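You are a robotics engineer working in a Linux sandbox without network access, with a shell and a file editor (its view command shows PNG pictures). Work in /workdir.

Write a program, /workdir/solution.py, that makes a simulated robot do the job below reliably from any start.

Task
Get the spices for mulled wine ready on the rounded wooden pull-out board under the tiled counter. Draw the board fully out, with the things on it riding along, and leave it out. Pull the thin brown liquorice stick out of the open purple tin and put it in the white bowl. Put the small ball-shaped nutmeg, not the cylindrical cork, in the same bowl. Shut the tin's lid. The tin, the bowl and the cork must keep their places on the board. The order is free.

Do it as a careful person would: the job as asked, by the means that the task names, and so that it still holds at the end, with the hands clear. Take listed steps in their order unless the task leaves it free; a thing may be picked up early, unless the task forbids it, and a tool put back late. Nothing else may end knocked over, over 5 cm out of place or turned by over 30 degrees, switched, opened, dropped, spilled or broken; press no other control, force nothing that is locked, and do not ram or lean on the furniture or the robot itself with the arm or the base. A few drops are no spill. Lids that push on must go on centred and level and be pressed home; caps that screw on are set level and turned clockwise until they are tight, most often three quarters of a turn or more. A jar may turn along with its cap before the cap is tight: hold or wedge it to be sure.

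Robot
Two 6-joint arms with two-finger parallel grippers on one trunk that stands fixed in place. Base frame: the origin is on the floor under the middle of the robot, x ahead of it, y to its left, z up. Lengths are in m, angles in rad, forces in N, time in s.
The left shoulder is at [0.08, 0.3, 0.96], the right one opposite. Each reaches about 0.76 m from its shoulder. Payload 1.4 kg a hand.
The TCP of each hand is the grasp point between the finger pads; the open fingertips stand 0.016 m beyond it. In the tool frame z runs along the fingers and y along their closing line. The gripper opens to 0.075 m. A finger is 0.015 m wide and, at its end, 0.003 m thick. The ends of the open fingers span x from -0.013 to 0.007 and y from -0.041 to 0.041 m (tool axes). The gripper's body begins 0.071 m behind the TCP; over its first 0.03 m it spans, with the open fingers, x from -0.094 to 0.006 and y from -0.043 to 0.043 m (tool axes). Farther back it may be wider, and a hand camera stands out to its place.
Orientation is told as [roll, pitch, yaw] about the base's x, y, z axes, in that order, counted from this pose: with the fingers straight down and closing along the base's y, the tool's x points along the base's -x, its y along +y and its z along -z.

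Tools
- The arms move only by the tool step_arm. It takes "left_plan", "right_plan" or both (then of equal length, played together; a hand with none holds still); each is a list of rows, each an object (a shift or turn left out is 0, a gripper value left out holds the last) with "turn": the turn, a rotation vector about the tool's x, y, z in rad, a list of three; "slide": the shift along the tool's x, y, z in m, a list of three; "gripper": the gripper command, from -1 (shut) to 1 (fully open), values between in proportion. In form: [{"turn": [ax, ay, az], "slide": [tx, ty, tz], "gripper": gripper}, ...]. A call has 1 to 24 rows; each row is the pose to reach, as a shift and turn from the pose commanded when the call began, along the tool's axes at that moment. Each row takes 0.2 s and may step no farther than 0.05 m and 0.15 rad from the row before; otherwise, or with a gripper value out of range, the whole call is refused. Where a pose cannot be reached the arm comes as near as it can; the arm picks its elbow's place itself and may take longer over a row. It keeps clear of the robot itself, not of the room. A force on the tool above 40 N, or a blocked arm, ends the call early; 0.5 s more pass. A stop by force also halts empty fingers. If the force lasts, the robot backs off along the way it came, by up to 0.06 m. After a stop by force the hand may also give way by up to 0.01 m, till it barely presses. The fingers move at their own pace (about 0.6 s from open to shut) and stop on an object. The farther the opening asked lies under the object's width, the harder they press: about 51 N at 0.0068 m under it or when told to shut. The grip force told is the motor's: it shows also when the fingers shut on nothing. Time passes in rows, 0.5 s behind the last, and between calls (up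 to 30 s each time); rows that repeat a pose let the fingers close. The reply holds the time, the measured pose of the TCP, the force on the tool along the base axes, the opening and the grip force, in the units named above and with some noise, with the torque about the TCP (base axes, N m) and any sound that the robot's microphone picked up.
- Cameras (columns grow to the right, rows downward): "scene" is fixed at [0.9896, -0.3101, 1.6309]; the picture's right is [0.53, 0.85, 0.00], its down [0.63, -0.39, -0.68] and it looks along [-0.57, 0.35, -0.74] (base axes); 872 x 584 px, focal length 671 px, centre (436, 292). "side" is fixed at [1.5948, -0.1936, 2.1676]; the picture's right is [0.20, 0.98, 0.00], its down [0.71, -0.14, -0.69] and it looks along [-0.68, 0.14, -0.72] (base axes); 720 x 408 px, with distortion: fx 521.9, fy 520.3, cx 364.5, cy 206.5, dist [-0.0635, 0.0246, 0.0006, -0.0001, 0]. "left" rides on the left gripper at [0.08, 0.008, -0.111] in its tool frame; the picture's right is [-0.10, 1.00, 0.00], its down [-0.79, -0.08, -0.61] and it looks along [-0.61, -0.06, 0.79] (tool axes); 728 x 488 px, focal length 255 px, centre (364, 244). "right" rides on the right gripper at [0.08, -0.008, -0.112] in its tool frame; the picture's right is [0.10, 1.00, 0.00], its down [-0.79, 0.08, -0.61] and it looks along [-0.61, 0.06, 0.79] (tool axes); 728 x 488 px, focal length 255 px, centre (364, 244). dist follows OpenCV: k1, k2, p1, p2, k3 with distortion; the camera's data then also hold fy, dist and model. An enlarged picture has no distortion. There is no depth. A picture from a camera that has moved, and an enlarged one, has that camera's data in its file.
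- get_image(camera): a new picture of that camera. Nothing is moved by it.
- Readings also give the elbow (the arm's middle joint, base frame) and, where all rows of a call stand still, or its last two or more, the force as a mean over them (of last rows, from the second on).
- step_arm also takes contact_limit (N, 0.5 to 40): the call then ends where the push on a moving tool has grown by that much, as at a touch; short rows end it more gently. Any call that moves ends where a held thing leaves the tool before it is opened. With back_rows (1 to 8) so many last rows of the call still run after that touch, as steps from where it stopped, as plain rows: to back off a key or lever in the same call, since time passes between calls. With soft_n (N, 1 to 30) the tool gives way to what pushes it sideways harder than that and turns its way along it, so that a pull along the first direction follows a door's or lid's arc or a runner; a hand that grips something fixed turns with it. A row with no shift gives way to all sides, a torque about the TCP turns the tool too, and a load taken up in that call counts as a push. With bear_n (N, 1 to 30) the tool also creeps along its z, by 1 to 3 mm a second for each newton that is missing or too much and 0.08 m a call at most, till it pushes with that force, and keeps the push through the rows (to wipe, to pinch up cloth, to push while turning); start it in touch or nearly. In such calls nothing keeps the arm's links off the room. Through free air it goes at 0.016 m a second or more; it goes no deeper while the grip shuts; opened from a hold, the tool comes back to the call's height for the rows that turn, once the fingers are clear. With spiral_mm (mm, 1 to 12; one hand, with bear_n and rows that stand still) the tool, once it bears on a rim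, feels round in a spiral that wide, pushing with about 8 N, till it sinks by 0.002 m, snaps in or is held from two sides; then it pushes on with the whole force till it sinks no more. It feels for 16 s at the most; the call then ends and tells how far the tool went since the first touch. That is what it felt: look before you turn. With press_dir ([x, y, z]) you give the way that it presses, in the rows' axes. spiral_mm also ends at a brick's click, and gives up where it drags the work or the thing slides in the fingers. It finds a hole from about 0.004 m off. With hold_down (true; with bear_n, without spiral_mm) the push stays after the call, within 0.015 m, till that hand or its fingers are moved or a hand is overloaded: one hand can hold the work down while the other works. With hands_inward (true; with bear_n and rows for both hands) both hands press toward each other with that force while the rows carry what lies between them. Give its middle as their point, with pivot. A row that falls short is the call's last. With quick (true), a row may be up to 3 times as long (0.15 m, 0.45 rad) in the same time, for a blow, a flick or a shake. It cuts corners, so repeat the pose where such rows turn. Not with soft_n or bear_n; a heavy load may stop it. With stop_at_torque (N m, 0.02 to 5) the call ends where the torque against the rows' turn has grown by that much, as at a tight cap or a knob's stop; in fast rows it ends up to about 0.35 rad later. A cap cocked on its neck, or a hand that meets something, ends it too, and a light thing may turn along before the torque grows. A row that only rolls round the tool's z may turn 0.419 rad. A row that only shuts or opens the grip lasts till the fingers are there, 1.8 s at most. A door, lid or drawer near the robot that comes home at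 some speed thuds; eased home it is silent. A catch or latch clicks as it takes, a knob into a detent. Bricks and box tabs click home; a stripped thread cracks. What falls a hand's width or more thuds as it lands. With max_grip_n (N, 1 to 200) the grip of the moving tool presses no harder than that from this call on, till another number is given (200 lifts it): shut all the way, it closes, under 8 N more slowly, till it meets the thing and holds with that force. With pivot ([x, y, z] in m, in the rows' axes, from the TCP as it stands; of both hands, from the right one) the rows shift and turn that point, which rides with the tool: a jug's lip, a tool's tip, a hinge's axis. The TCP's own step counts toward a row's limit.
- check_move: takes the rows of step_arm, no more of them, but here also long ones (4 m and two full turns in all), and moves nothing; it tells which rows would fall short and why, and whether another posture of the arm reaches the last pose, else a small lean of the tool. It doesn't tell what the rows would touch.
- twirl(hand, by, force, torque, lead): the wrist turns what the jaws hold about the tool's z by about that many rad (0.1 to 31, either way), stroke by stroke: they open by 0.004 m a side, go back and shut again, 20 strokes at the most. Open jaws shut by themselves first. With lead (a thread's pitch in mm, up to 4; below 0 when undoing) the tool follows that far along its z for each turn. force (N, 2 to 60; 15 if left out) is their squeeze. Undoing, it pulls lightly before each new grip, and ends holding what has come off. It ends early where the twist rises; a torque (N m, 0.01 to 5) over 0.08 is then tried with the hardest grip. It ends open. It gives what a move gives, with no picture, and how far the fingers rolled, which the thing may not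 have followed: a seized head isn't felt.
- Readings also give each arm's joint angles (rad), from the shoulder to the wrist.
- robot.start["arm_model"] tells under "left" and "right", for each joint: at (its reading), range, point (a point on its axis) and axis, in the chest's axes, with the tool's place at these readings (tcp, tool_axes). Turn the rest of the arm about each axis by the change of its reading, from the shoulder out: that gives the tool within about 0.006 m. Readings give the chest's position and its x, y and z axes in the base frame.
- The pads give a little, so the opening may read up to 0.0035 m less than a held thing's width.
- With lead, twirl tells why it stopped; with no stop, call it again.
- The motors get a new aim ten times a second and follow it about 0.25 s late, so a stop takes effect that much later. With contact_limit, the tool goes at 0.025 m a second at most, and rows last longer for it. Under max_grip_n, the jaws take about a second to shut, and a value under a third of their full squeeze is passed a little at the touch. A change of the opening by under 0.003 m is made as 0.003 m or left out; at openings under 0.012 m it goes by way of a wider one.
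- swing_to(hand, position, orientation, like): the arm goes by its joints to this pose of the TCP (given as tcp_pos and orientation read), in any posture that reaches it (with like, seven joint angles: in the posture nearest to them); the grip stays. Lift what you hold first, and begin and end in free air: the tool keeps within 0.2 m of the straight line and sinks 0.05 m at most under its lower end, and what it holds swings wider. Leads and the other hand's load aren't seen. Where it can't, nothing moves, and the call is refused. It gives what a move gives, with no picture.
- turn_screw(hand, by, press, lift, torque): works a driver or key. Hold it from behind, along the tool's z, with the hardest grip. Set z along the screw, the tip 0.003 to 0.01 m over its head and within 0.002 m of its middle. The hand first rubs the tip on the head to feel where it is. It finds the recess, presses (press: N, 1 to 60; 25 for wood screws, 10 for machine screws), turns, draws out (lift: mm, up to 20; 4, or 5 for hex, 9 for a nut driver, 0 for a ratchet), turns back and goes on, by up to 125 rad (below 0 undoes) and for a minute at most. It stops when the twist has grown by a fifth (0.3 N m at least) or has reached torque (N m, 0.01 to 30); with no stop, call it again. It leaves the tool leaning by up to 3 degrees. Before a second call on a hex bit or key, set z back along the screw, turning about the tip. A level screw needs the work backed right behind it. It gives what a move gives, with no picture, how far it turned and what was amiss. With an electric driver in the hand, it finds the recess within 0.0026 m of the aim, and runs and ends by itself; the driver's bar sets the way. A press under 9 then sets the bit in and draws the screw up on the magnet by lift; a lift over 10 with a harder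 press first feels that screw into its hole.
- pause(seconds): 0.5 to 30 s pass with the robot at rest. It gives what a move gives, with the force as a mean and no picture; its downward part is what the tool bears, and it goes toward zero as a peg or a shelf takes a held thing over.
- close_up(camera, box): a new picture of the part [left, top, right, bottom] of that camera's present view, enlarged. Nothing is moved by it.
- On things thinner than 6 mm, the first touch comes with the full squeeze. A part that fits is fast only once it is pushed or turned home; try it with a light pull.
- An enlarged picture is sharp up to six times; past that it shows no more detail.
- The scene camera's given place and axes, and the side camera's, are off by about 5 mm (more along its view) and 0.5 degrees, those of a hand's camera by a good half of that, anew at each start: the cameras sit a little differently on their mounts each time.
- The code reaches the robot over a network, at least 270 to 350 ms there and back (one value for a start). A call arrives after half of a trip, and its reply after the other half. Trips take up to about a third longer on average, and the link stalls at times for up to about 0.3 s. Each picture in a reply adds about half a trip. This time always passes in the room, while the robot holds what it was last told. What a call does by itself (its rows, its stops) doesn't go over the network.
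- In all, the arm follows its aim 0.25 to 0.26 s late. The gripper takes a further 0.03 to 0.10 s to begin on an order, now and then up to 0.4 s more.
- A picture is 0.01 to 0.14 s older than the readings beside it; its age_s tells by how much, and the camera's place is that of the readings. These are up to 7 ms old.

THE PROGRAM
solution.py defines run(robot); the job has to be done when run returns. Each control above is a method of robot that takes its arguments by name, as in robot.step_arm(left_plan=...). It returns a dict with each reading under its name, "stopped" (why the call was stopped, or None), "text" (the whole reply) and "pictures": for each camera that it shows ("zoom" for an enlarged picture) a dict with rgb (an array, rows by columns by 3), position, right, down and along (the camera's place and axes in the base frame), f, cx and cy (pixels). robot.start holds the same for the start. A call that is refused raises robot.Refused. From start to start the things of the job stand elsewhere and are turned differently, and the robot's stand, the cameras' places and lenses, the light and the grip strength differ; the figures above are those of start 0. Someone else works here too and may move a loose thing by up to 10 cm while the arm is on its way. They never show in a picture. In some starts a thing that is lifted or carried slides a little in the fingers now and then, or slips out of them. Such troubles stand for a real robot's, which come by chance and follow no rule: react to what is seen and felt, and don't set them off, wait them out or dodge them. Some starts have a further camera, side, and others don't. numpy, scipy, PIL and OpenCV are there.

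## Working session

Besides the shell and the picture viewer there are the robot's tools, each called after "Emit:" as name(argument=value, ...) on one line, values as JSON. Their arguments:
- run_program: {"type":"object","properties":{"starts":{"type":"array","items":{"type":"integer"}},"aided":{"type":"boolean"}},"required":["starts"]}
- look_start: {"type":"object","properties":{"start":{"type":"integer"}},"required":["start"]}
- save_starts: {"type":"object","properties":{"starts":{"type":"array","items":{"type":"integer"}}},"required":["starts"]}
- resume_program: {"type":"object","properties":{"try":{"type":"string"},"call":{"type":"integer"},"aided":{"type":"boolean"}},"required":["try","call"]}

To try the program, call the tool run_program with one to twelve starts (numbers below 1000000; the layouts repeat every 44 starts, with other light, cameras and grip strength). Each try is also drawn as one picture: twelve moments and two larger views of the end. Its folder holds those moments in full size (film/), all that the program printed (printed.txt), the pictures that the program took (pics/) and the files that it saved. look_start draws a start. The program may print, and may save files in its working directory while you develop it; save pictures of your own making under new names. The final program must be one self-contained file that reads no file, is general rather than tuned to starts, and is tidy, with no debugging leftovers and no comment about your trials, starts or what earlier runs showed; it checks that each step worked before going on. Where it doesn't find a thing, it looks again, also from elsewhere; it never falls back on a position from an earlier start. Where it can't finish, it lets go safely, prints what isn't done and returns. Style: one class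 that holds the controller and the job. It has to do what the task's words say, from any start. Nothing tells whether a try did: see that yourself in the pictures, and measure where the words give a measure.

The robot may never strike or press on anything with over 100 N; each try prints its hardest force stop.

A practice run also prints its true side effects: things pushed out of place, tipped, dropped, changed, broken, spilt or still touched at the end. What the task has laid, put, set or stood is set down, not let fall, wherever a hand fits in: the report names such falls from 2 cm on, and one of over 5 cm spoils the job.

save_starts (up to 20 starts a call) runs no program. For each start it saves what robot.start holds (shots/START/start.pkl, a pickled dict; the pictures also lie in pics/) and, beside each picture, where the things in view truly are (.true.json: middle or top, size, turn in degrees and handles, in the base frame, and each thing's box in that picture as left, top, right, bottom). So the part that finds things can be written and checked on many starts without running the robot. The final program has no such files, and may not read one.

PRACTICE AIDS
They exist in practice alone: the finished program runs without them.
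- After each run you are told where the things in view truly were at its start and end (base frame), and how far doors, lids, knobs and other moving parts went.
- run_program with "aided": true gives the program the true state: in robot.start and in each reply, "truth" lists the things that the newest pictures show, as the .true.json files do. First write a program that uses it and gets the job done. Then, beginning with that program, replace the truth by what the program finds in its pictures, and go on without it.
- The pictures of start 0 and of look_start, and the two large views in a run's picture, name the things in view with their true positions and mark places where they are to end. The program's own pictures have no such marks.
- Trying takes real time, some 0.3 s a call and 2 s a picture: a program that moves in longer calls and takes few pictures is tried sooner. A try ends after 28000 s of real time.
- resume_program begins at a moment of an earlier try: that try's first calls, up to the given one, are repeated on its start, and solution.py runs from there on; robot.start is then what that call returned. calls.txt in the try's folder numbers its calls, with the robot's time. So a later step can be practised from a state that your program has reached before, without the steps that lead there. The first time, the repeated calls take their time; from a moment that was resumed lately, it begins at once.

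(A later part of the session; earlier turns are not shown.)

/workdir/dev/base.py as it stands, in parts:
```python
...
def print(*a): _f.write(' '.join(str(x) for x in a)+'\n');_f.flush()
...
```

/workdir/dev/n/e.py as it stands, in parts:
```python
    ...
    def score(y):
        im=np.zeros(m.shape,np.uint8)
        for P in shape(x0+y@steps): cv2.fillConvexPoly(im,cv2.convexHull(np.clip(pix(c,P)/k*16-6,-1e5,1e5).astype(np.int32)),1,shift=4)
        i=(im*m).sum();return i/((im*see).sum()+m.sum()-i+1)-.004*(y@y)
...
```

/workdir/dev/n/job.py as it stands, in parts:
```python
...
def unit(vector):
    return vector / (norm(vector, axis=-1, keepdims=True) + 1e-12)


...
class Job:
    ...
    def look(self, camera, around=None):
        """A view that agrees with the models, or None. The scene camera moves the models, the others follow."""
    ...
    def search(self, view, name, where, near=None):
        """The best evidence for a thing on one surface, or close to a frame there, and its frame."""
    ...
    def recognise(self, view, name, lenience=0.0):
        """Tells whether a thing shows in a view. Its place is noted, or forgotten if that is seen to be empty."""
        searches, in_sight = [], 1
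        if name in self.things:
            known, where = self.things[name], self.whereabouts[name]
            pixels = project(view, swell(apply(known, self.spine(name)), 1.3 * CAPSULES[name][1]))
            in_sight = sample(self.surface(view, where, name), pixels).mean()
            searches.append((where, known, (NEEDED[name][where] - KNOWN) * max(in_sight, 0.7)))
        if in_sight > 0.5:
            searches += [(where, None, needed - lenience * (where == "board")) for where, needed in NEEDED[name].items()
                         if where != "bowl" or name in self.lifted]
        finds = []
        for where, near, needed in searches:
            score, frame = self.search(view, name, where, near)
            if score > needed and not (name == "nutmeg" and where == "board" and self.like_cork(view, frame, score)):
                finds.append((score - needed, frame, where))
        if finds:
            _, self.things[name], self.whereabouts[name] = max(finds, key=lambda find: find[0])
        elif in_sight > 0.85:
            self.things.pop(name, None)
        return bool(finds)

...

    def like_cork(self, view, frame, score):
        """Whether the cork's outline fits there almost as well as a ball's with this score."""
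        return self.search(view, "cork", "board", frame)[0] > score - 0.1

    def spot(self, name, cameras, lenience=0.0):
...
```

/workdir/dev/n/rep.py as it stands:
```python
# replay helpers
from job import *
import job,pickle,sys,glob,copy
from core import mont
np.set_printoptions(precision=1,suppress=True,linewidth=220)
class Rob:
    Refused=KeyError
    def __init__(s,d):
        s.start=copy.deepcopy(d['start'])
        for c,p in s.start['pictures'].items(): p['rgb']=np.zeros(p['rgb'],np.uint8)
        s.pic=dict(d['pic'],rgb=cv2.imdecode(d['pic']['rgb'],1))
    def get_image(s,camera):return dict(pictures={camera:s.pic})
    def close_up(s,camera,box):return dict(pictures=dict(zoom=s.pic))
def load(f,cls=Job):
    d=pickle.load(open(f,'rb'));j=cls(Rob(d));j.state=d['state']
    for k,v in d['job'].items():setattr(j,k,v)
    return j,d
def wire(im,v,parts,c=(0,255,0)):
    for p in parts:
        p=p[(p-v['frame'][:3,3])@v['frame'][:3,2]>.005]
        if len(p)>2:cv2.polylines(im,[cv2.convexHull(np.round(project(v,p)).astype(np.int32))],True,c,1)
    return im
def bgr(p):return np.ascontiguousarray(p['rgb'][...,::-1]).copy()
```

View /workdir/dev/a.png

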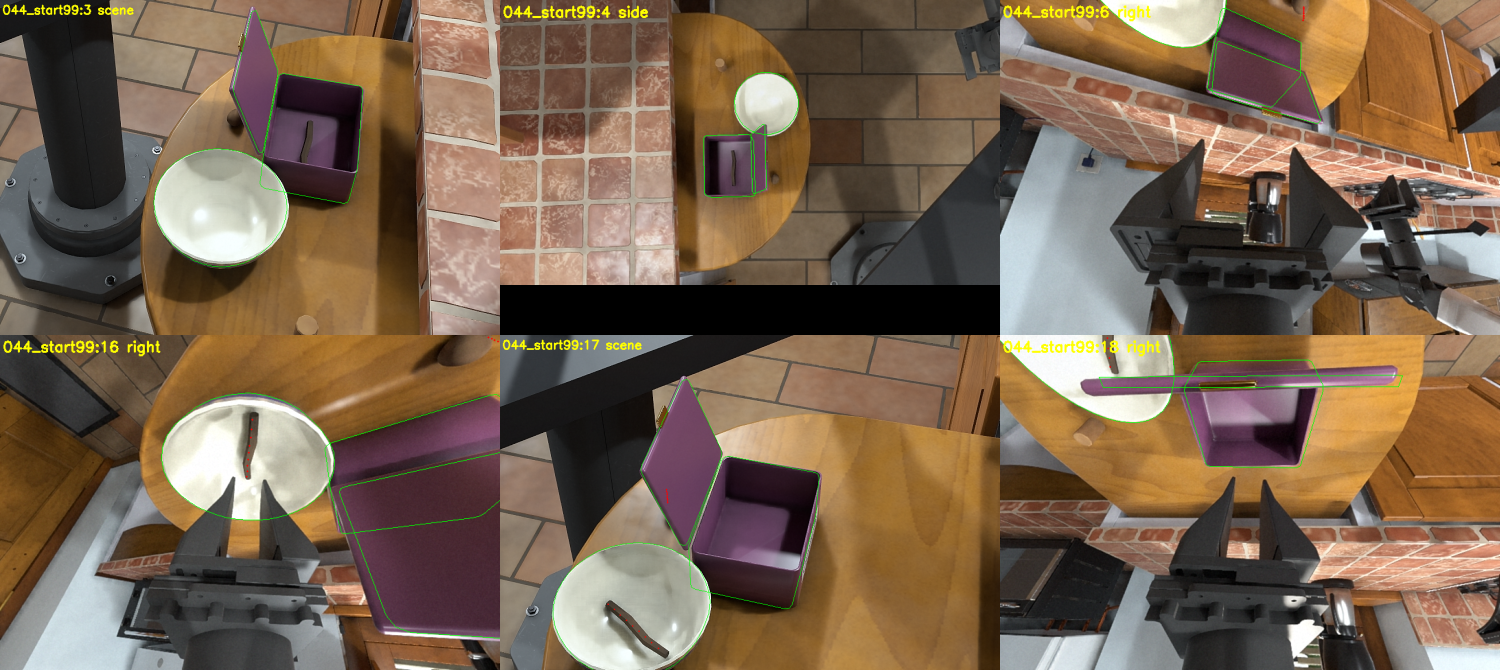

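```bash
cd /workdir/dev/n; export OMP_NUM_THREADS=1 OPENBLAS_NUM_THREADS=1; cat > ev9.py <<'E'
# cork finds in the logged views: cork score, ball score there, what it truly is
from rep import *
import os
out=[]
for r in sorted(sum((glob.glob('/workdir/runs/'+p) for p in sys.argv[2:]),[])):
    fs=sorted(glob.glob(r+'/v*.pkl'))
    if len(fs)<8:continue
    ds=[pickle.load(open(f,'rb')) for f in fs]
    def rel(d,n):return np.array(d['T'][n]['centre'][:2])+(d['T']['pull-out board'].get('now',.05)-.05)*np.array([1,1])/2**.5
    n=0
    for f,d in zip(fs,ds):
        if 'spot' not in d['caller'] or 'nutmeg' not in d['T'] or 'pull-out board' not in d['T']:continue
        if d['job']['whereabouts']['nutmeg']!='board' or 'nutmeg' not in d['fresh']:continue
        j,_=load(f);j.things={k:v for k,v in j.things.items() if k=='stick'}
        v=j.look(d['camera'],d['around'])
        if v is None:continue
        sc,fr=j.search(v,'cork','board');b=j.search(v,'nutmeg','board',fr)[0]
        isnut=norm(fr[:2,3]-d['T']['nutmeg']['centre'][:2])<.04
        ray=unit(fr[:3,3]-v['frame'][:3,3])
        out.append((r[14:],f[-7:-4],d['camera'],sc,b,isnut,np.degrees(np.arccos(-ray[2])),(inv(j.frames['tin'])@fr)[:2,3]))
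pickle.dump(out,open(sys.argv[1],'wb'))
E
(timeout 550 python3 ev9.py o9a.pkl '044_*' '030_*' &  timeout 550 python3 ev9.py o9b.pkl '034_*' '029_*'; wait); python3 - <<'E'
import pickle,numpy as np
o=pickle.load(open('/workdir/dev/n/o9a.pkl','rb'))+pickle.load(open('/workdir/dev/n/o9b.pkl','rb'))
print(len(o))
o=[x for x in o if x[3]>.3]
print('nutmeg taken as cork')
for x in o:
    if x[5]:print(x[0],x[1],x[2],'%.2f %.2f ang %.0f'%(x[3],x[4],x[6]))
print('others with small margin')
for x in o:
    if not x[5] and x[3]-x[4]<.08 and x[3]>.35:print(x[0],x[1],x[2],'%.2f %.2f ang %.0f'%(x[3],x[4],x[6]),(x[7]*1e3).round())
print(np.percentile([x[3]-x[4] for x in o if not x[5] and x[3]>.35],[1,5,10,25,50,75]),len(o))
E
```

```text
848
nutmeg taken as cork
044_start99 004 side 0.43 0.55 ang 8
044_start99 022 side 0.52 0.52 ang 7
029_start54 018 right 0.36 0.57 ang 41
034_start70 003 scene 0.31 0.60 ang 47
others with small margin
030_start44 007 scene 0.51 0.43 ang 41 [-28. 253.]
030_start44 011 scene 0.54 0.49 ang 41 [-28. 253.]
030_start44 019 side 0.38 0.43 ang 36 [-22. 253.]
030_start47 003 scene 0.58 0.60 ang 28 [-24. 253.]
030_start47 008 scene 0.57 0.54 ang 30 [-25. 251.]
030_start47 012 scene 0.56 0.54 ang 30 [-23. 249.]
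030_start47 022 scene 0.58 0.54 ang 30 [-16. 274.]
030_start48 003 scene 0.41 0.58 ang 31 [-13. 265.]
030_start48 007 scene 0.56 0.56 ang 29 [-21. 251.]
030_start48 013 scene 0.55 0.52 ang 29 [-21. 251.]
030_start48 017 scene 0.55 0.53 ang 30 [-21. 251.]
030_start48 020 scene 0.55 0.57 ang 29 [-21. 251.]
030_start50 009 scene 0.42 0.57 ang 30 [-21. 254.]
030_start50 016 scene 0.42 0.55 ang 30 [-17. 254.]
030_start50 020 scene 0.42 0.54 ang 30 [-20. 255.]
030_start50 021 side 0.51 0.56 ang 27 [-20. 254.]
030_start50 024 scene 0.42 0.53 ang 30 [-19. 255.]
030_start55 003 scene 0.50 0.50 ang 30 [-21. 250.]
030_start55 007 scene 0.54 0.54 ang 30 [-19. 250.]
030_start55 010 scene 0.57 0.55 ang 30 [-17. 250.]
030_start55 017 scene 0.58 0.57 ang 30 [-18. 249.]
030_start55 032 scene 0.60 0.58 ang 30 [-18. 249.]
030_start55 047 scene 0.60 0.57 ang 30 [-18. 249.]
030_start55 062 scene 0.59 0.59 ang 30 [-18. 249.]
030_start55 077 scene 0.60 0.60 ang 30 [-18. 249.]
030_start55 092 scene 0.60 0.60 ang 30 [-18. 249.]
030_start55 107 scene 0.60 0.60 ang 30 [-18. 249.]
030_start55 122 scene 0.60 0.60 ang 30 [-18. 249.]
030_start55 145 scene 0.60 0.60 ang 30 [-18. 249.]
030_start55 166 scene 0.60 0.60 ang 30 [-18. 249.]
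030_start55 173 left 0.37 0.33 ang 64 [-10. 278.]
030_start55 187 scene 0.60 0.60 ang 30 [-18. 249.]
030_start55 194 left 0.38 0.34 ang 64 [ -6. 280.]
030_start55 208 scene 0.60 0.60 ang 30 [-18. 249.]
030_start55 215 left 0.35 0.36 ang 64 [-10. 278.]
030_start55 229 scene 0.60 0.58 ang 30 [-18. 249.]
030_start55 236 left 0.37 0.33 ang 65 [ -9. 279.]
030_start55 250 scene 0.60 0.60 ang 30 [-18. 249.]
030_start55 257 left 0.36 0.30 ang 64 [-11. 278.]
030_start55 271 scene 0.60 0.60 ang 30 [-18. 249.]
030_start55 278 left 0.37 0.36 ang 64 [-11. 277.]
030_start55 292 scene 0.60 0.59 ang 30 [-18. 249.]
030_start55 299 left 0.37 0.35 ang 64 [-10. 280.]
030_start56 003 scene 0.60 0.59 ang 31 [-21. 252.]
030_start56 007 scene 0.57 0.55 ang 31 [-23. 254.]
030_start56 011 scene 0.56 0.57 ang 31 [-22. 254.]
030_start56 025 scene 0.57 0.56 ang 31 [-21. 250.]
030_start58 008 scene 0.50 0.58 ang 19 [-20. 247.]
030_start58 012 scene 0.50 0.59 ang 19 [-18. 246.]
030_start58 017 scene 0.50 0.59 ang 19 [-20. 244.]
030_start58 020 scene 0.49 0.59 ang 19 [-19. 244.]
030_start61 008 scene 0.60 0.57 ang 16 [-20. 248.]
030_start61 012 scene 0.58 0.59 ang 16 [-20. 248.]
030_start61 016 scene 0.60 0.59 ang 16 [-20. 245.]
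030_start61 019 scene 0.59 0.59 ang 16 [-21. 245.]
030_start61 039 scene 0.59 0.56 ang 16 [-20. 246.]
030_start61 059 scene 0.58 0.58 ang 16 [-21. 246.]
030_start61 079 scene 0.60 0.59 ang 16 [-20. 245.]
030_start61 099 scene 0.60 0.56 ang 16 [-20. 246.]
030_start61 119 scene 0.60 0.58 ang 16 [-20. 245.]
030_start61 134 right 0.41 0.34 ang 58 [-24. 245.]
030_start61 139 scene 0.60 0.55 ang 16 [-20. 245.]
030_start61 159 scene 0.60 0.59 ang 16 [-20. 245.]
030_start61 165 left 0.36 0.42 ang 75 [-20. 254.]
030_start61 175 scene 0.60 0.58 ang 16 [-20. 245.]
030_start61 195 scene 0.60 0.57 ang 16 [-20. 245.]
030_start61 215 scene 0.60 0.59 ang 16 [-20. 245.]
030_start61 235 scene 0.60 0.57 ang 16 [-21. 246.]
030_start61 255 scene 0.57 0.59 ang 16 [-20. 246.]
030_start61 275 scene 0.59 0.59 ang 16 [-21. 246.]
030_start61 295 scene 0.59 0.57 ang 16 [-20. 245.]
030_start61 315 scene 0.60 0.59 ang 16 [-20. 245.]
044_start88 003 scene 0.58 0.52 ang 33 [-24. 253.]
044_start88 008 scene 0.59 0.58 ang 32 [-24. 253.]
044_start88 018 scene 0.60 0.60 ang 32 [-21. 251.]
044_start89 004 side 0.55 0.51 ang 36 [-21. 251.]
044_start89 010 scene 0.59 0.58 ang 27 [-20. 251.]
044_start89 021 scene 0.59 0.59 ang 27 [-20. 249.]
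044_start90 003 scene 0.54 0.57 ang 28 [-11. 265.]
044_start90 008 scene 0.55 0.59 ang 26 [-23. 253.]
044_start90 018 scene 0.54 0.60 ang 26 [-19. 255.]
044_start91 003 scene 0.59 0.57 ang 25 [-20. 250.]
044_start91 012 scene 0.58 0.56 ang 28 [-21. 249.]
044_start91 022 scene 0.55 0.57 ang 28 [-16. 250.]
044_start92 003 scene 0.40 0.60 ang 29 [-19. 255.]
044_start92 008 scene 0.57 0.55 ang 27 [-24. 254.]
044_start92 018 scene 0.55 0.57 ang 27 [-16. 255.]
044_start93 003 scene 0.60 0.58 ang 28 [-17. 248.]
044_start93 004 side 0.44 0.44 ang 39 [-18. 249.]
044_start93 010 scene 0.55 0.48 ang 32 [-22. 250.]
044_start93 020 right 0.37 0.33 ang 49 [-22. 245.]
044_start95 003 scene 0.58 0.57 ang 31 [-22. 257.]
044_start95 004 side 0.40 0.48 ang 43 [-20. 252.]
044_start95 009 scene 0.47 0.51 ang 35 [-22. 257.]
044_start95 019 scene 0.50 0.49 ang 35 [-21. 257.]
044_start97 004 scene 0.54 0.59 ang 43 [ -8. 263.]
044_start97 009 scene 0.54 0.46 ang 37 [  1. 265.]
044_start97 019 scene 0.54 0.49 ang 37 [ -0. 267.]
044_start98 003 scene 0.48 0.55 ang 31 [-19. 254.]
044_start98 010 scene 0.57 0.57 ang 30 [-21. 251.]
044_start98 019 scene 0.59 0.60 ang 30 [-17. 253.]
044_start99 010 scene 0.60 0.58 ang 27 [-27. 256.]
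044_start99 021 scene 0.60 0.57 ang 27 [-19. 258.]
044_start99 041 scene 0.59 0.56 ang 27 [-20. 260.]
029_start16 003 scene 0.60 0.60 ang 33 [-22. 252.]
029_start16 008 scene 0.53 0.52 ang 34 [-23. 252.]
029_start16 018 scene 0.53 0.55 ang 34 [-19. 252.]
029_start45 003 scene 0.59 0.58 ang 31 [-18. 250.]
029_start45 004 side 0.43 0.54 ang 32 [  0. 262.]
029_start45 008 scene 0.58 0.53 ang 32 [-17. 249.]
029_start45 018 scene 0.55 0.50 ang 32 [-14. 248.]
029_start46 003 scene 0.56 0.51 ang 29 [-22. 252.]
029_start46 007 scene 0.53 0.59 ang 29 [-22. 249.]
029_start46 017 scene 0.53 0.52 ang 29 [-16. 252.]
029_start49 007 scene 0.45 0.48 ang 37 [-22. 253.]
029_start49 016 scene 0.48 0.47 ang 37 [-18. 251.]
029_start53 003 scene 0.57 0.57 ang 29 [-23. 254.]
029_start53 007 scene 0.53 0.53 ang 30 [-22. 254.]
029_start53 017 scene 0.54 0.56 ang 30 [-18. 252.]
029_start57 003 scene 0.46 0.43 ang 35 [-23. 251.]
029_start57 009 scene 0.58 0.54 ang 34 [-19. 253.]
029_start57 019 scene 0.60 0.56 ang 34 [-21. 255.]
029_start60 004 side 0.40 0.51 ang 38 [ -5. 262.]
029_start60 009 scene 0.44 0.51 ang 45 [-18. 248.]
029_start60 010 side 0.40 0.52 ang 35 [-19. 249.]
029_start60 020 scene 0.46 0.50 ang 45 [-23. 252.]
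029_start69 003 scene 0.58 0.59 ang 27 [-20. 248.]
029_start69 007 scene 0.57 0.54 ang 29 [-14. 245.]
029_start69 017 scene 0.57 0.56 ang 29 [-19. 246.]
029_start72 003 scene 0.45 0.43 ang 38 [-23. 252.]
034_start115 003 scene 0.48 0.50 ang 35 [ -6. 262.]
034_start51 003 scene 0.59 0.60 ang 27 [-19. 257.]
034_start51 004 side 0.46 0.58 ang 36 [-23. 259.]
034_start51 009 scene 0.55 0.55 ang 29 [-25. 257.]
034_start51 020 scene 0.58 0.59 ang 29 [-20. 258.]
034_start55 003 scene 0.49 0.52 ang 30 [-21. 250.]
034_start55 007 scene 0.55 0.57 ang 30 [-19. 250.]
034_start55 016 scene 0.57 0.57 ang 30 [-18. 249.]
034_start61 008 scene 0.60 0.57 ang 16 [-20. 247.]
034_start61 018 scene 0.60 0.57 ang 16 [-21. 245.]
034_start62 003 scene 0.42 0.55 ang 27 [-24. 255.]
034_start62 008 scene 0.52 0.54 ang 26 [-23. 253.]
034_start62 018 scene 0.53 0.54 ang 26 [-24. 258.]
034_start63 003 scene 0.53 0.59 ang 24 [-21. 249.]
034_start63 008 scene 0.56 0.55 ang 24 [-21. 249.]
034_start63 018 scene 0.56 0.54 ang 24 [-17. 250.]
034_start64 003 scene 0.60 0.60 ang 25 [-23. 249.]
034_start64 007 scene 0.38 0.55 ang 20 [-20. 250.]
034_start64 017 scene 0.38 0.54 ang 20 [-18. 248.]
034_start65 009 scene 0.58 0.56 ang 32 [-21. 254.]
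034_start65 019 scene 0.58 0.56 ang 32 [-22. 252.]
034_start68 004 side 0.50 0.44 ang 49 [ -6. 266.]
034_start68 008 scene 0.41 0.46 ang 45 [-21. 252.]
034_start68 009 side 0.45 0.39 ang 47 [-22. 252.]
034_start68 023 scene 0.44 0.43 ang 45 [-19. 252.]
034_start74 003 scene 0.51 0.59 ang 19 [-10. 264.]
034_start74 017 scene 0.57 0.55 ang 18 [-20. 251.]
034_start75 004 side 0.52 0.49 ang 39 [-10. 267.]
034_start75 018 scene 0.60 0.54 ang 30 [-18. 262.]
[-0.15668852 -0.09201207 -0.04434897  0.          0.0382284   0.14272733] 327
```

```bash
cd /workdir/dev/n; export OMP_NUM_THREADS=1 OPENBLAS_NUM_THREADS=1; python3 - <<'E'
s=open('job.py').read()
def sub(a,b):
    global s
    assert s.count(a)==1,(s.count(a),a)
    s=s.replace(a,b)
sub('''            if score > needed and not (name == "nutmeg" and where == "board" and self.like_cork(view, frame, score)):
''','''            if score > needed and not (where == "board" and self.mistakable(view, name, frame, score)):
''')
sub('''    def like_cork(self, view, frame, score):
        """Whether the cork's outline fits there almost as well as a ball's with this score."""
        return self.search(view, "cork", "board", frame)[0] > score - 0.1
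''','''    def mistakable(self, view, name, frame, score):
        """Whether a find may as well be another thing: a cork seen from straight above, a ball that fits a cork."""
        if name == "cork":
            return unit((view["frame"] - frame)[:3, 3])[2] > 0.975
        return name == "nutmeg" and self.search(view, "cork", "board", frame)[0] > score - 0.1
''')
open('job.py','w').write(s)
E
grep -n "" /workdir/runs/044_start91/log.txt | sed -n '14,32p;92,125p' | cut -c1-170; grep -n "" /workdir/runs/044_start89/log.txt | sed -n '82,105p' | cut -c1-170
```

```text
14: 50  77.6   look#7 scene 99/106 True dtin [0.2 0.1] off [0.2 3.4]
15: 54  84.7   look#8 right 177/179 OK d [ 0.  -0.1  0.7] [-0.3  0.   0. ] err [-0.   0.5  0.2  1.7 -1.1 -3.1] [10.1  0.5  1.4]
16: 55  87.1   grip right 0.032 -> 0.0323 F [-4.7 -2.6 -3.5]
17: 57  93.3   travel right gap 21 (ends 64 21) miss [ 2.8 -2.1  4.6]
18: 58  93.3   look#9 scene 95/102 True dtin [0.3 0.1] off [0.5 3.5]
19: 59  93.3   look#10 right 139/148 OK d [ 2.2 -3.   0.5] [-0.1 -0.5 -0.5] err [-0.1  0.7 -0.3  1.5 -0.8 -2.7] [ 9.6 -1.7  1.1]
20: 66 103.7   grip right 0.000 -> 0.0077 F [-0.3 -2.   0.6]
21: 73 112.6   grip right 0.032 -> 0.0317 F [0.4 0.4 0.1]
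22: 74 114.5  > keep_bowl
23: 76 120.7   travel right gap 18 (ends 18 159) miss [-0.2  1.   1.9]
24: 77 120.7   look#11 scene 103/112 True dtin [ 0.1 -0.1] off [0.6 3.4]
25: 77 120.7  > locate stick
26: 78 120.7   look#12 scene 102/107 True dtin [-0.4 -0.1] off [0.3 3.3]
27: 78 120.7     rec stick tin tin:0.49 boa:0.17 err [-2.  1.  0.] dyaw -1 
28: 78 120.7  > pick stick
29: 78 120.7   plan right stick tin -inf 
30: 78 120.7   plan left stick tin 5 tilt 34
31: 78 120.7   bowlplan left -inf
32: 81 128.8   look#13 left 121/123 OK d [3.1 0.6 4.3] [ 1.4 -1.8 -0.8] err [ 0.3 -0.2 -0.2 -0.6  1.4 -1.6] [-0.4 -0.8  0.1]
92:167 294.4   travel right gap 22 (ends 22 160) miss [-0.7 -2.4  1. ]
93:168 294.4   look#30 scene 119/121 True dtin [-0.3 -0. ] off [-1.2  4.8]
94:168 294.4     rec stick NO nears:0.13  
95:169 294.4   look#31 side 121/132 True dtin [0. 0.] off [-1.2  4.8]
96:169 294.4     rec stick board nears:0.59 tin:0.06 bow:-0.10 boa:0.59 err [-2.  1.  0.] dyaw -0 
97:169 294.4  > pick stick
98:169 294.4   plan right stick board 9 tilt 32
99:169 294.4   bowlplan right 13
100:169 294.4   plan left stick board 13 tilt 21
101:169 294.4   bowlplan left -inf
102:173 303.4   look#32 right 175/177 OK d [-1.6 -0.  -0.5] [-0.2  0.2  0.2] err [ 0.4  1.2 -0.6  1.8 -0.8 -2.7] [ 9.8 -3.2  1.2]
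103:174 305.3   grip right 0.026 -> 0.0264 F [-2.4 -2.2 -1.5]
104:174 305.3   plan right stick board 9 tilt 32
105:177 310.7   look#33 right 125/126 OK d [-1.5  0.  -0.8] [-0.1  0.2 -0.1] err [ 0.6  1.3 -0.7  2.  -0.7 -2.4] [ 9.6 -3.8  1.5]
106:177 310.7     rec stick board nears:0.60 tin:0.00 bow:0.00 boa:0.60 err [-3. -3.  0.] dyaw 1 
107:183 321.4   press 2 d [ 2.7  2.4 -8.7] tips 796.7 F [-1.3 -0.1  3.7]
108:184 323.3   grip right 0.000 -> 0.0092 F [-2.3 -1.6  2.3]
109:184 323.3   grasp miss [-1.6  0.2  5.7] [ 0.3 -0.8  0.1]
110:186 327.0  > put_down right
111:186 327.0   bowlplan right 13
112:190 338.5   travel right gap 32 (ends 35 32) miss [ 1.4 -0.9  2.7]
113:191 338.5   look#34 scene 74/74 True dtin [ 0.5 -0.2] off [-0.7  4.7]
114:192 338.5   look#35 right 213/221 OK d [1.  2.3 1.5] [-0.  -0.5 -0.2] err [ 0.8  1.1 -0.5  1.5 -0.4 -2.2] [ 9.6 -3.1  1.1]
115:199 349.5   grip right 0.023 -> 0.0231 F [-7.4 -2.  -3. ]
116:200 351.6  > locate stick
117:201 351.6   look#36 right 120/217 OK d [ 0.8 -1.9  0.3] [-0.3 -0.2 -0.1] err [ 0.7  1.1 -0.5  1.4 -0.2 -2.4] [ 9.6 -3.1  1.1]
118:201 351.6     rec stick bowl nears:0.21 tin:0.01 bow:0.21 boa:0.30 err [11.  2. 12.] dyaw -1 
119:201 351.6  > draw_board
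120:204 359.3   look#37 scene 93/93 True dtin [-0.1  0. ] off [-0.8  4.7]
121:204 359.3  > keep_bowl
122:205 359.3   look#38 scene 82/82 True dtin [-0.1  0.2] off [-0.9  4.8]
123:205 359.3  > locate stick
124:206 359.3   look#39 scene 83/83 True dtin [-0.  0.] off [-1.   4.8]
125:206 359.3     rec stick bowl nears:0.44 tin:0.00 bow:0.48 boa:0.17 err [ 5. -2.  7.] dyaw -5 
82:135 226.6  > locate stick
83:136 226.6   look#27 right 209/261 OK d [-0.  0.  0.] [-0.  -0.1 -0.1] err [ 0.1  0.2  0.9  1.1 -1.  -0.4] [ 12.1 -10.3   2.7]
84:136 226.6     rec stick NO nears:0.00  
85:140 236.0   look#28 scene 83/88 True dtin [-1.3  0.8] off [ 1.3 -4.2]
86:140 236.0     rec stick board nears:0.36 tin:0.11 bow:0.00 boa:0.37 err [-0.  0.  0.] dyaw -6 
87:140 236.0  > pick stick
88:140 236.0   plan right stick board 10 tilt 26
89:140 236.0   bowlplan right 13
90:140 236.0   plan left stick board 14 tilt 14
91:140 236.0   bowlplan left -inf
92:144 243.9   look#29 right 166/214 OK d [-1.6 -1.4 -0.3] [-0.6  0.1  0.5] err [ 0.3  0.2  0.7  1.7 -0.8 -0.8] [ 12.6 -11.9   2.2]
93:145 245.7   grip right 0.026 -> 0.0258 F [-4.  -2.5 -1.6]
94:145 245.7   plan right stick board 10 tilt 26
95:147 250.0   look#30 right 84/97 OK d [-1.9 -0.4 -1.7] [-0.1  0.4  0. ] err [ 0.4  0.5  0.6  2.  -1.  -0.6] [ 12.3 -12.5   2.6]
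96:147 250.0     rec stick board nears:0.60 tin:0.00 bow:0.00 boa:0.60 err [-5. -0.  0.] dyaw 1 
97:155 262.0   press 2 d [  1.4   2.8 -12.3] tips 801.0 F [-2.9 -3.5  4.9]
98:156 263.8   grip right 0.000 -> 0.0092 F [ 0.4 -0.3  4.1]
99:156 263.8   grasp miss [-4.5 -3.1  3. ] [ 0.9 -1.4  0.1]
100:158 267.2  > put_down right
101:158 267.2   bowlplan right 13
102:162 278.3   travel right gap 33 (ends 46 33) miss [ 1.5 -2.4  2.2]
103:163 278.3   look#31 scene 0/60 True dtin [ 1.4 -0.8] off [ 2.8 -5. ]
104:164 278.3   look#32 right 114/118 OK d [3.6 0.6 4.1] [ 0.3 -1.   0.1] err [ 0.5  0.3  0.4  1.4 -1.1 -0.7] [ 12.6 -13.6   2.9]
105:171 288.8   grip right 0.023 -> 0.0231 F [1.8 0.3 0.3]
```

Emit:
run_program(starts=[100,101,102,103,104,105,106,107,108,109,110,99], aided=true)

```text
start 100: the program ran to its end; ended at 363 s after 203 calls; force stops 0; side effects: none; picture: runs/045_start100/film.png
truly, at the start (base frame, m): pull-out board middle [0.834, 0.179, 0.786], slid to 0.05 (shut 0.0, open 0.2); liquorice root middle [0.556, 0.173, 0.809], turned -45.0 degrees; soup bowl middle [0.626, -0.039, 0.83], turned 73.0 degrees; nutmeg middle [0.498, 0.079, 0.809], turned 158.0 degrees; sweet tin lid middle [0.504, 0.121, 0.918], turned to 110.0 degrees (shut 0.0, open 110.0); sweet tin middle [0.559, 0.176, 0.832], turned 135.0 degrees
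truly, at the end (base frame, m): pull-out board middle [0.728, 0.073, 0.786], slid to 0.1999 (shut 0.0, open 0.2); liquorice root middle [0.518, -0.134, 0.818], turned -21.0 degrees; soup bowl middle [0.52, -0.145, 0.83], turned 73.0 degrees; nutmeg middle [0.515, -0.15, 0.813], turned 178.0 degrees; sweet tin lid middle [0.457, 0.072, 0.868], turned to -0.0 degrees (shut 0.0, open 110.0); spark button middle [0.226, 0.841, 0.916], slid to -0.0 (shut 0.0, open 0.004); sweet tin middle [0.456, 0.072, 0.832], turned 135.0 degrees
truly, parts that move: pull-out board slides from 0 (shut) to 200 (open) mm: 50 at the start, 50 to 200 on the way, 199.9 at the end; sweet tin lid turns from 0 (shut) to 110 (open) degrees: 110 at the start, -0 to 110 on the way, -0 at the end; spark button slides from 0 (shut) to 4 (open) mm: -0 at the start, -0 to -0 on the way, -0 at the end
Done.

start 101: the program ran to its end; ended at 301 s after 179 calls; force stops 0; side effects: none; picture: runs/045_start101/film.png
truly, at the start (base frame, m): pull-out board middle [0.834, 0.179, 0.786], slid to 0.05 (shut 0.0, open 0.2); liquorice root middle [0.648, 0.08, 0.809], turned -45.0 degrees; soup bowl middle [0.708, -0.094, 0.83], turned 141.0 degrees; nutmeg middle [0.584, 0.026, 0.809], turned -57.0 degrees; sweet tin lid middle [0.597, 0.029, 0.918], turned to 110.0 degrees (shut 0.0, open 110.0); sweet tin middle [0.652, 0.083, 0.832], turned 135.0 degrees
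truly, at the end (base frame, m): pull-out board middle [0.728, 0.073, 0.786], slid to 0.1999 (shut 0.0, open 0.2); liquorice root middle [0.6, -0.188, 0.817], turned -23.0 degrees; soup bowl middle [0.602, -0.2, 0.83], turned 141.0 degrees; nutmeg middle [0.598, -0.206, 0.813], turned -89.0 degrees; sweet tin lid middle [0.548, -0.022, 0.868], turned to -0.0 degrees (shut 0.0, open 110.0); spark button middle [0.226, 0.841, 0.916], slid to -0.0 (shut 0.0, open 0.004)
truly, parts that move: pull-out board slides from 0 (shut) to 200 (open) mm: 50 at the start, 50 to 200 on the way, 199.9 at the end; sweet tin lid turns from 0 (shut) to 110 (open) degrees: 110 at the start, -0 to 110 on the way, -0 at the end; spark button slides from 0 (shut) to 4 (open) mm: -0 at the start, -0 to -0 on the way, -0 at the end
Done.

start 102: the program ran to its end; ended at 387 s after 229 calls; force stops 0; side effects: none; picture: runs/045_start102/film.png
truly, at the start (base frame, m): pull-out board middle [0.834, 0.179, 0.786], slid to 0.05 (shut 0.0, open 0.2); liquorice root middle [0.634, 0.095, 0.809], turned -45.0 degrees; soup bowl middle [0.672, -0.064, 0.83], turned -45.0 degrees; nutmeg middle [0.527, 0.044, 0.809], turned -103.0 degrees; sweet tin lid middle [0.582, 0.043, 0.918], turned to 110.0 degrees (shut 0.0, open 110.0); sweet tin middle [0.637, 0.098, 0.832], turned 135.0 degrees
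truly, at the end (base frame, m): pull-out board middle [0.728, 0.073, 0.786], slid to 0.1999 (shut 0.0, open 0.2); liquorice root middle [0.575, -0.177, 0.819], turned -129.0 degrees; soup bowl middle [0.566, -0.17, 0.83], turned -45.0 degrees; nutmeg middle [0.562, -0.173, 0.813], turned -96.0 degrees; sweet tin lid middle [0.534, -0.006, 0.868], turned to -0.0 degrees (shut 0.0, open 110.0); spark button middle [0.226, 0.841, 0.916], slid to -0.0 (shut 0.0, open 0.004)
truly, parts that move: pull-out board slides from 0 (shut) to 200 (open) mm: 50 at the start, 50 to 200 on the way, 199.9 at the end; sweet tin lid turns from 0 (shut) to 110 (open) degrees: 110 at the start, -0 to 110 on the way, -0 at the end; spark button slides from 0 (shut) to 4 (open) mm: -0 at the start, -0 to -0 on the way, -0 at the end
the right hand doesn't hold the stick
Done.

start 103: the program ran to its end; ended at 319 s after 180 calls; force stops 0; side effects: none; picture: runs/045_start103/film.png
truly, at the start (base frame, m): pull-out board middle [0.799, 0.215, 0.786], slid to 0.05 (shut 0.0, open 0.2); liquorice root middle [0.553, 0.129, 0.809], turned -45.0 degrees; soup bowl middle [0.592, -0.03, 0.83], turned -45.0 degrees; nutmeg middle [0.448, 0.123, 0.809], turned 109.0 degrees; sweet tin lid middle [0.502, 0.077, 0.918], turned to 110.0 degrees (shut 0.0, open 110.0); sweet tin middle [0.556, 0.132, 0.832], turned 135.0 degrees; cork middle [0.747, -0.03, 0.821], turned -45.0 degrees
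truly, at the end (base frame, m): pull-out board middle [0.693, 0.109, 0.786], slid to 0.1999 (shut 0.0, open 0.2); liquorice root middle [0.496, -0.134, 0.818], turned 78.0 degrees; soup bowl middle [0.486, -0.136, 0.83], turned -45.0 degrees; nutmeg middle [0.48, -0.133, 0.813], turned 95.0 degrees; sweet tin lid middle [0.452, 0.027, 0.868], turned to -0.0 degrees (shut 0.0, open 110.0)
truly, parts that move: pull-out board slides from 0 (shut) to 200 (open) mm: 50 at the start, 50 to 200 on the way, 199.9 at the end; sweet tin lid turns from 0 (shut) to 110 (open) degrees: 110 at the start, -0 to 110 on the way, -0 at the end
Done.

start 104: the program ran to its end; ended at 245 s after 148 calls; force stops 0; side effects: none; picture: runs/045_start104/film.png
truly, at the start (base frame, m): pull-out board middle [0.799, 0.215, 0.786], slid to 0.05 (shut 0.0, open 0.2); liquorice root middle [0.515, 0.214, 0.809], turned -45.0 degrees; soup bowl middle [0.554, 0.013, 0.83], turned -55.0 degrees; nutmeg middle [0.454, 0.162, 0.809], turned -168.0 degrees; sweet tin lid middle [0.463, 0.162, 0.918], turned to 110.0 degrees (shut 0.0, open 110.0); sweet tin middle [0.518, 0.217, 0.832], turned 135.0 degrees; cork middle [0.709, 0.054, 0.821], turned -45.0 degrees
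truly, at the end (base frame, m): pull-out board middle [0.693, 0.109, 0.786], slid to 0.2 (shut 0.0, open 0.2); liquorice root middle [0.444, -0.089, 0.816], turned -23.0 degrees; soup bowl middle [0.448, -0.093, 0.83], turned -55.0 degrees; nutmeg middle [0.426, -0.1, 0.814], turned -158.0 degrees; sweet tin lid middle [0.418, 0.113, 0.868], turned to -0.0 degrees (shut 0.0, open 110.0); sweet tin middle [0.418, 0.112, 0.832], turned 135.0 degrees; spark button middle [0.191, 0.877, 0.916], slid to -0.0 (shut 0.0, open 0.004)
truly, parts that move: pull-out board slides from 0 (shut) to 200 (open) mm: 50 at the start, 50 to 200 on the way, 200 at the end; sweet tin lid turns from 0 (shut) to 110 (open) degrees: 110 at the start, -0 to 110 on the way, -0 at the end; spark button slides from 0 (shut) to 4 (open) mm: -0 at the start, -0 to -0 on the way, -0 at the end
Done.

start 105: the program ran to its end; ended at 394 s after 227 calls; force stops 0; side effects: none; picture: runs/045_start105/film.png
truly, at the start (base frame, m): pull-out board middle [0.869, 0.215, 0.786], slid to 0.05 (shut 0.0, open 0.2); liquorice root middle [0.621, 0.126, 0.809], turned -45.0 degrees; soup bowl middle [0.66, -0.033, 0.83], turned -45.0 degrees; nutmeg middle [0.545, 0.065, 0.809], turned -45.0 degrees; sweet tin lid middle [0.569, 0.074, 0.918], turned to 110.0 degrees (shut 0.0, open 110.0); sweet tin middle [0.624, 0.129, 0.832], turned 135.0 degrees
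truly, at the end (base frame, m): pull-out board middle [0.763, 0.109, 0.786], slid to 0.1999 (shut 0.0, open 0.2); liquorice root middle [0.554, -0.131, 0.819], turned -1.0 degrees; soup bowl middle [0.554, -0.139, 0.83], turned -45.0 degrees; nutmeg middle [0.547, -0.146, 0.814], turned -35.0 degrees; sweet tin lid middle [0.522, 0.025, 0.868], turned to -0.0 degrees (shut 0.0, open 110.0); spark button middle [0.262, 0.877, 0.916], slid to -0.0 (shut 0.0, open 0.004)
truly, parts that move: pull-out board slides from 0 (shut) to 200 (open) mm: 50 at the start, 50 to 200 on the way, 199.9 at the end; sweet tin lid turns from 0 (shut) to 110 (open) degrees: 110 at the start, -0 to 110 on the way, -0 at the end; spark button slides from 0 (shut) to 4 (open) mm: -0 at the start, -0 to -0 on the way, -0 at the end
the right hand doesn't hold the stick
Done.

start 106: the program ran to its end; ended at 406 s after 226 calls; force stops 0; side effects: none; picture: runs/045_start106/film.png
truly, at the start (base frame, m): pull-out board middle [0.905, 0.038, 0.786], slid to 0.05 (shut 0.0, open 0.2); liquorice root middle [0.712, 0.005, 0.809], turned -45.0 degrees; soup bowl middle [0.771, -0.221, 0.83], turned 158.0 degrees; nutmeg middle [0.642, -0.038, 0.809], turned -29.0 degrees; sweet tin lid middle [0.661, -0.046, 0.918], turned to 110.0 degrees (shut 0.0, open 110.0); spark button middle [0.297, 0.7, 0.916], slid to -0.0 (shut 0.0, open 0.004); sweet tin middle [0.716, 0.008, 0.832], turned 135.0 degrees; fridge door middle [0.339, 0.474, 0.481], turned to 0.0 degrees (shut 0.0, open 100.0)
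truly, at the end (base frame, m): pull-out board middle [0.799, -0.068, 0.786], slid to 0.2 (shut 0.0, open 0.2); liquorice root middle [0.661, -0.337, 0.818], turned -42.0 degrees; soup bowl middle [0.665, -0.327, 0.83], turned 158.0 degrees; nutmeg middle [0.683, -0.313, 0.813], turned -76.0 degrees; sweet tin lid middle [0.611, -0.096, 0.868], turned to -0.0 degrees (shut 0.0, open 110.0); spark button middle [0.297, 0.7, 0.916], slid to -0.0 (shut 0.0, open 0.004); small burner knob middle [0.365, 0.768, 0.917], turned to 0.0 degrees (shut 0.0, open 160.0); big burner knob middle [0.414, 0.817, 0.917], turned to 0.0 degrees (shut 0.0, open 160.0)
truly, parts that move: pull-out board slides from 0 (shut) to 200 (open) mm: 50 at the start, 50 to 200 on the way, 200 at the end; sweet tin lid turns from 0 (shut) to 110 (open) degrees: 110 at the start, -0 to 110 on the way, -0 at the end; spark button slides from 0 (shut) to 4 (open) mm: -0 at the start, -0 to -0 on the way, -0 at the end; fridge door turns from 0 (shut) to 100 (open) degrees: 0 at the start, 0 to 0 on the way, 0 at the end; small burner knob turns from 0 (shut) to 160 (open) degrees: 0 at the start, 0 to 0 on the way, 0 at the end; big burner knob turns from 0 (shut) to 160 (open) degrees: 0 at the start, 0 to 0 on the way, 0 at the end
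the stick is nowhere to be seen
Done.

start 107: the program ran to its end; ended at 304 s after 175 calls; force stops 0; side effects: none; picture: runs/045_start107/film.png
truly, at the start (base frame, m): pull-out board middle [0.834, 0.179, 0.786], slid to 0.05 (shut 0.0, open 0.2); liquorice root middle [0.642, 0.086, 0.809], turned -45.0 degrees; soup bowl middle [0.681, -0.073, 0.83], turned -45.0 degrees; nutmeg middle [0.522, 0.126, 0.809], turned -26.0 degrees; sweet tin lid middle [0.591, 0.035, 0.918], turned to 110.0 degrees (shut 0.0, open 110.0); sweet tin middle [0.646, 0.09, 0.832], turned 135.0 degrees
truly, at the end (base frame, m): pull-out board middle [0.728, 0.073, 0.786], slid to 0.1999 (shut 0.0, open 0.2); liquorice root middle [0.579, -0.191, 0.818], turned -128.0 degrees; soup bowl middle [0.575, -0.179, 0.83], turned -45.0 degrees; nutmeg middle [0.566, -0.178, 0.813], turned -23.0 degrees; sweet tin lid middle [0.541, -0.015, 0.868], turned to -0.0 degrees (shut 0.0, open 110.0); spark button middle [0.226, 0.841, 0.916], slid to -0.0 (shut 0.0, open 0.004)
truly, parts that move: pull-out board slides from 0 (shut) to 200 (open) mm: 50 at the start, 50 to 200 on the way, 199.9 at the end; sweet tin lid turns from 0 (shut) to 110 (open) degrees: 110 at the start, -0 to 110 on the way, -0 at the end; spark button slides from 0 (shut) to 4 (open) mm: -0 at the start, -0 to -0 on the way, -0 at the end
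Done.

start 108: the program ran to its end; ended at 302 s after 169 calls; force stops 0; side effects: nutmeg was dropped, not set down; nutmeg was let fall 10 cm into its place; picture: runs/045_start108/film.png
truly, at the start (base frame, m): pull-out board middle [0.799, 0.215, 0.786], slid to 0.05 (shut 0.0, open 0.2); liquorice root middle [0.601, 0.177, 0.809], turned -45.0 degrees; soup bowl middle [0.699, -0.058, 0.83], turned 131.0 degrees; nutmeg middle [0.512, 0.099, 0.809], turned 54.0 degrees; sweet tin lid middle [0.55, 0.125, 0.918], turned to 110.0 degrees (shut 0.0, open 110.0); sweet tin middle [0.605, 0.18, 0.832], turned 135.0 degrees
truly, at the end (base frame, m): pull-out board middle [0.693, 0.109, 0.786], slid to 0.1999 (shut 0.0, open 0.2); liquorice root middle [0.595, -0.164, 0.818], turned 34.0 degrees; soup bowl middle [0.593, -0.164, 0.83], turned 131.0 degrees; nutmeg middle [0.619, -0.165, 0.811], turned -163.0 degrees; sweet tin lid middle [0.499, 0.075, 0.868], turned to -0.0 degrees (shut 0.0, open 110.0); sweet tin middle [0.499, 0.074, 0.832], turned 135.0 degrees
truly, parts that move: pull-out board slides from 0 (shut) to 200 (open) mm: 50 at the start, 50 to 200 on the way, 199.9 at the end; sweet tin lid turns from 0 (shut) to 110 (open) degrees: 110 at the start, 0 to 110 on the way, -0 at the end
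the right arm was stopped: stopped in row 8 (right hand): the held thing left the tool; the commanded pose is now the measured one
Done.

start 109: the program ran to its end; ended at 313 s after 181 calls; force stops 0; side effects: none; picture: runs/045_start109/film.png
truly, at the start (base frame, m): pull-out board middle [0.869, 0.215, 0.786], slid to 0.05 (shut 0.0, open 0.2); liquorice root middle [0.702, 0.097, 0.809], turned -45.0 degrees; soup bowl middle [0.741, -0.062, 0.83], turned -45.0 degrees; nutmeg middle [0.514, 0.123, 0.809], turned -117.0 degrees; sweet tin lid middle [0.651, 0.046, 0.918], turned to 110.0 degrees (shut 0.0, open 110.0); sweet tin middle [0.706, 0.1, 0.832], turned 135.0 degrees
truly, at the end (base frame, m): pull-out board middle [0.763, 0.109, 0.786], slid to 0.1999 (shut 0.0, open 0.2); liquorice root middle [0.641, -0.173, 0.816], turned -173.0 degrees; soup bowl middle [0.635, -0.168, 0.83], turned -45.0 degrees; nutmeg middle [0.653, -0.156, 0.813], turned -137.0 degrees; sweet tin lid middle [0.601, -0.005, 0.868], turned to -0.0 degrees (shut 0.0, open 110.0); spark button middle [0.262, 0.877, 0.916], slid to -0.0 (shut 0.0, open 0.004)
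truly, parts that move: pull-out board slides from 0 (shut) to 200 (open) mm: 50 at the start, 50 to 200 on the way, 199.9 at the end; sweet tin lid turns from 0 (shut) to 110 (open) degrees: 110 at the start, -0 to 110 on the way, -0 at the end; spark button slides from 0 (shut) to 4 (open) mm: -0 at the start, -0 to -0 on the way, -0 at the end
Done.

start 110: the program ran to its end; ended at 230 s after 138 calls; force stops 0; side effects: none; picture: runs/045_start110/film.png
truly, at the start (base frame, m): pull-out board middle [0.834, 0.109, 0.786], slid to 0.05 (shut 0.0, open 0.2); liquorice root middle [0.636, 0.021, 0.809], turned -45.0 degrees; soup bowl middle [0.675, -0.138, 0.83], turned -45.0 degrees; nutmeg middle [0.501, -0.005, 0.809], turned -136.0 degrees; sweet tin lid middle [0.585, -0.03, 0.918], turned to 110.0 degrees (shut 0.0, open 110.0); sweet tin middle [0.64, 0.025, 0.832], turned 135.0 degrees
truly, at the end (base frame, m): pull-out board middle [0.728, 0.003, 0.786], slid to 0.1999 (shut 0.0, open 0.2); liquorice root middle [0.57, -0.241, 0.817], turned 27.0 degrees; soup bowl middle [0.569, -0.244, 0.83], turned -45.0 degrees; nutmeg middle [0.582, -0.256, 0.813], turned 146.0 degrees; sweet tin lid middle [0.534, -0.081, 0.868], turned to -0.0 degrees (shut 0.0, open 110.0); spark button middle [0.226, 0.771, 0.916], slid to -0.0 (shut 0.0, open 0.004); small burner knob middle [0.294, 0.839, 0.917], turned to 0.0 degrees (shut 0.0, open 160.0)
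truly, parts that move: pull-out board slides from 0 (shut) to 200 (open) mm: 50 at the start, 50 to 200 on the way, 199.9 at the end; sweet tin lid turns from 0 (shut) to 110 (open) degrees: 110 at the start, -0 to 110 on the way, -0 at the end; spark button slides from 0 (shut) to 4 (open) mm: -0 at the start, -0 to -0 on the way, -0 at the end; small burner knob turns from 0 (shut) to 160 (open) degrees: 0 at the start, 0 to 0 on the way, 0 at the end
Done.

start 99: the program ran to its end; ended at 301 s after 169 calls; force stops 0; side effects: none; picture: runs/045_start99/film.png
truly, at the start (base frame, m): pull-out board middle [0.763, 0.179, 0.786], slid to 0.05 (shut 0.0, open 0.2); liquorice root middle [0.566, 0.091, 0.809], turned -45.0 degrees; soup bowl middle [0.605, -0.068, 0.83], turned -45.0 degrees; nutmeg middle [0.476, 0.043, 0.809], turned 128.0 degrees; sweet tin lid middle [0.515, 0.04, 0.918], turned to 110.0 degrees (shut 0.0, open 110.0); sweet tin middle [0.57, 0.095, 0.832], turned 135.0 degrees; cork middle [0.761, -0.068, 0.821], turned -45.0 degrees
truly, at the end (base frame, m): pull-out board middle [0.657, 0.073, 0.786], slid to 0.1999 (shut 0.0, open 0.2); liquorice root middle [0.494, -0.174, 0.816], turned 12.0 degrees; soup bowl middle [0.499, -0.174, 0.83], turned -45.0 degrees; nutmeg middle [0.505, -0.151, 0.813], turned 154.0 degrees; sweet tin lid middle [0.465, -0.01, 0.868], turned to -0.0 degrees (shut 0.0, open 110.0); spark button middle [0.156, 0.841, 0.916], slid to -0.0 (shut 0.0, open 0.004)
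truly, parts that move: pull-out board slides from 0 (shut) to 200 (open) mm: 50 at the start, 50 to 200 on the way, 199.9 at the end; sweet tin lid turns from 0 (shut) to 110 (open) degrees: 110 at the start, -0 to 110 on the way, -0 at the end; spark button slides from 0 (shut) to 4 (open) mm: -0 at the start, -0 to -0 on the way, -0 at the end
the right hand doesn't hold the stick
Done.
```

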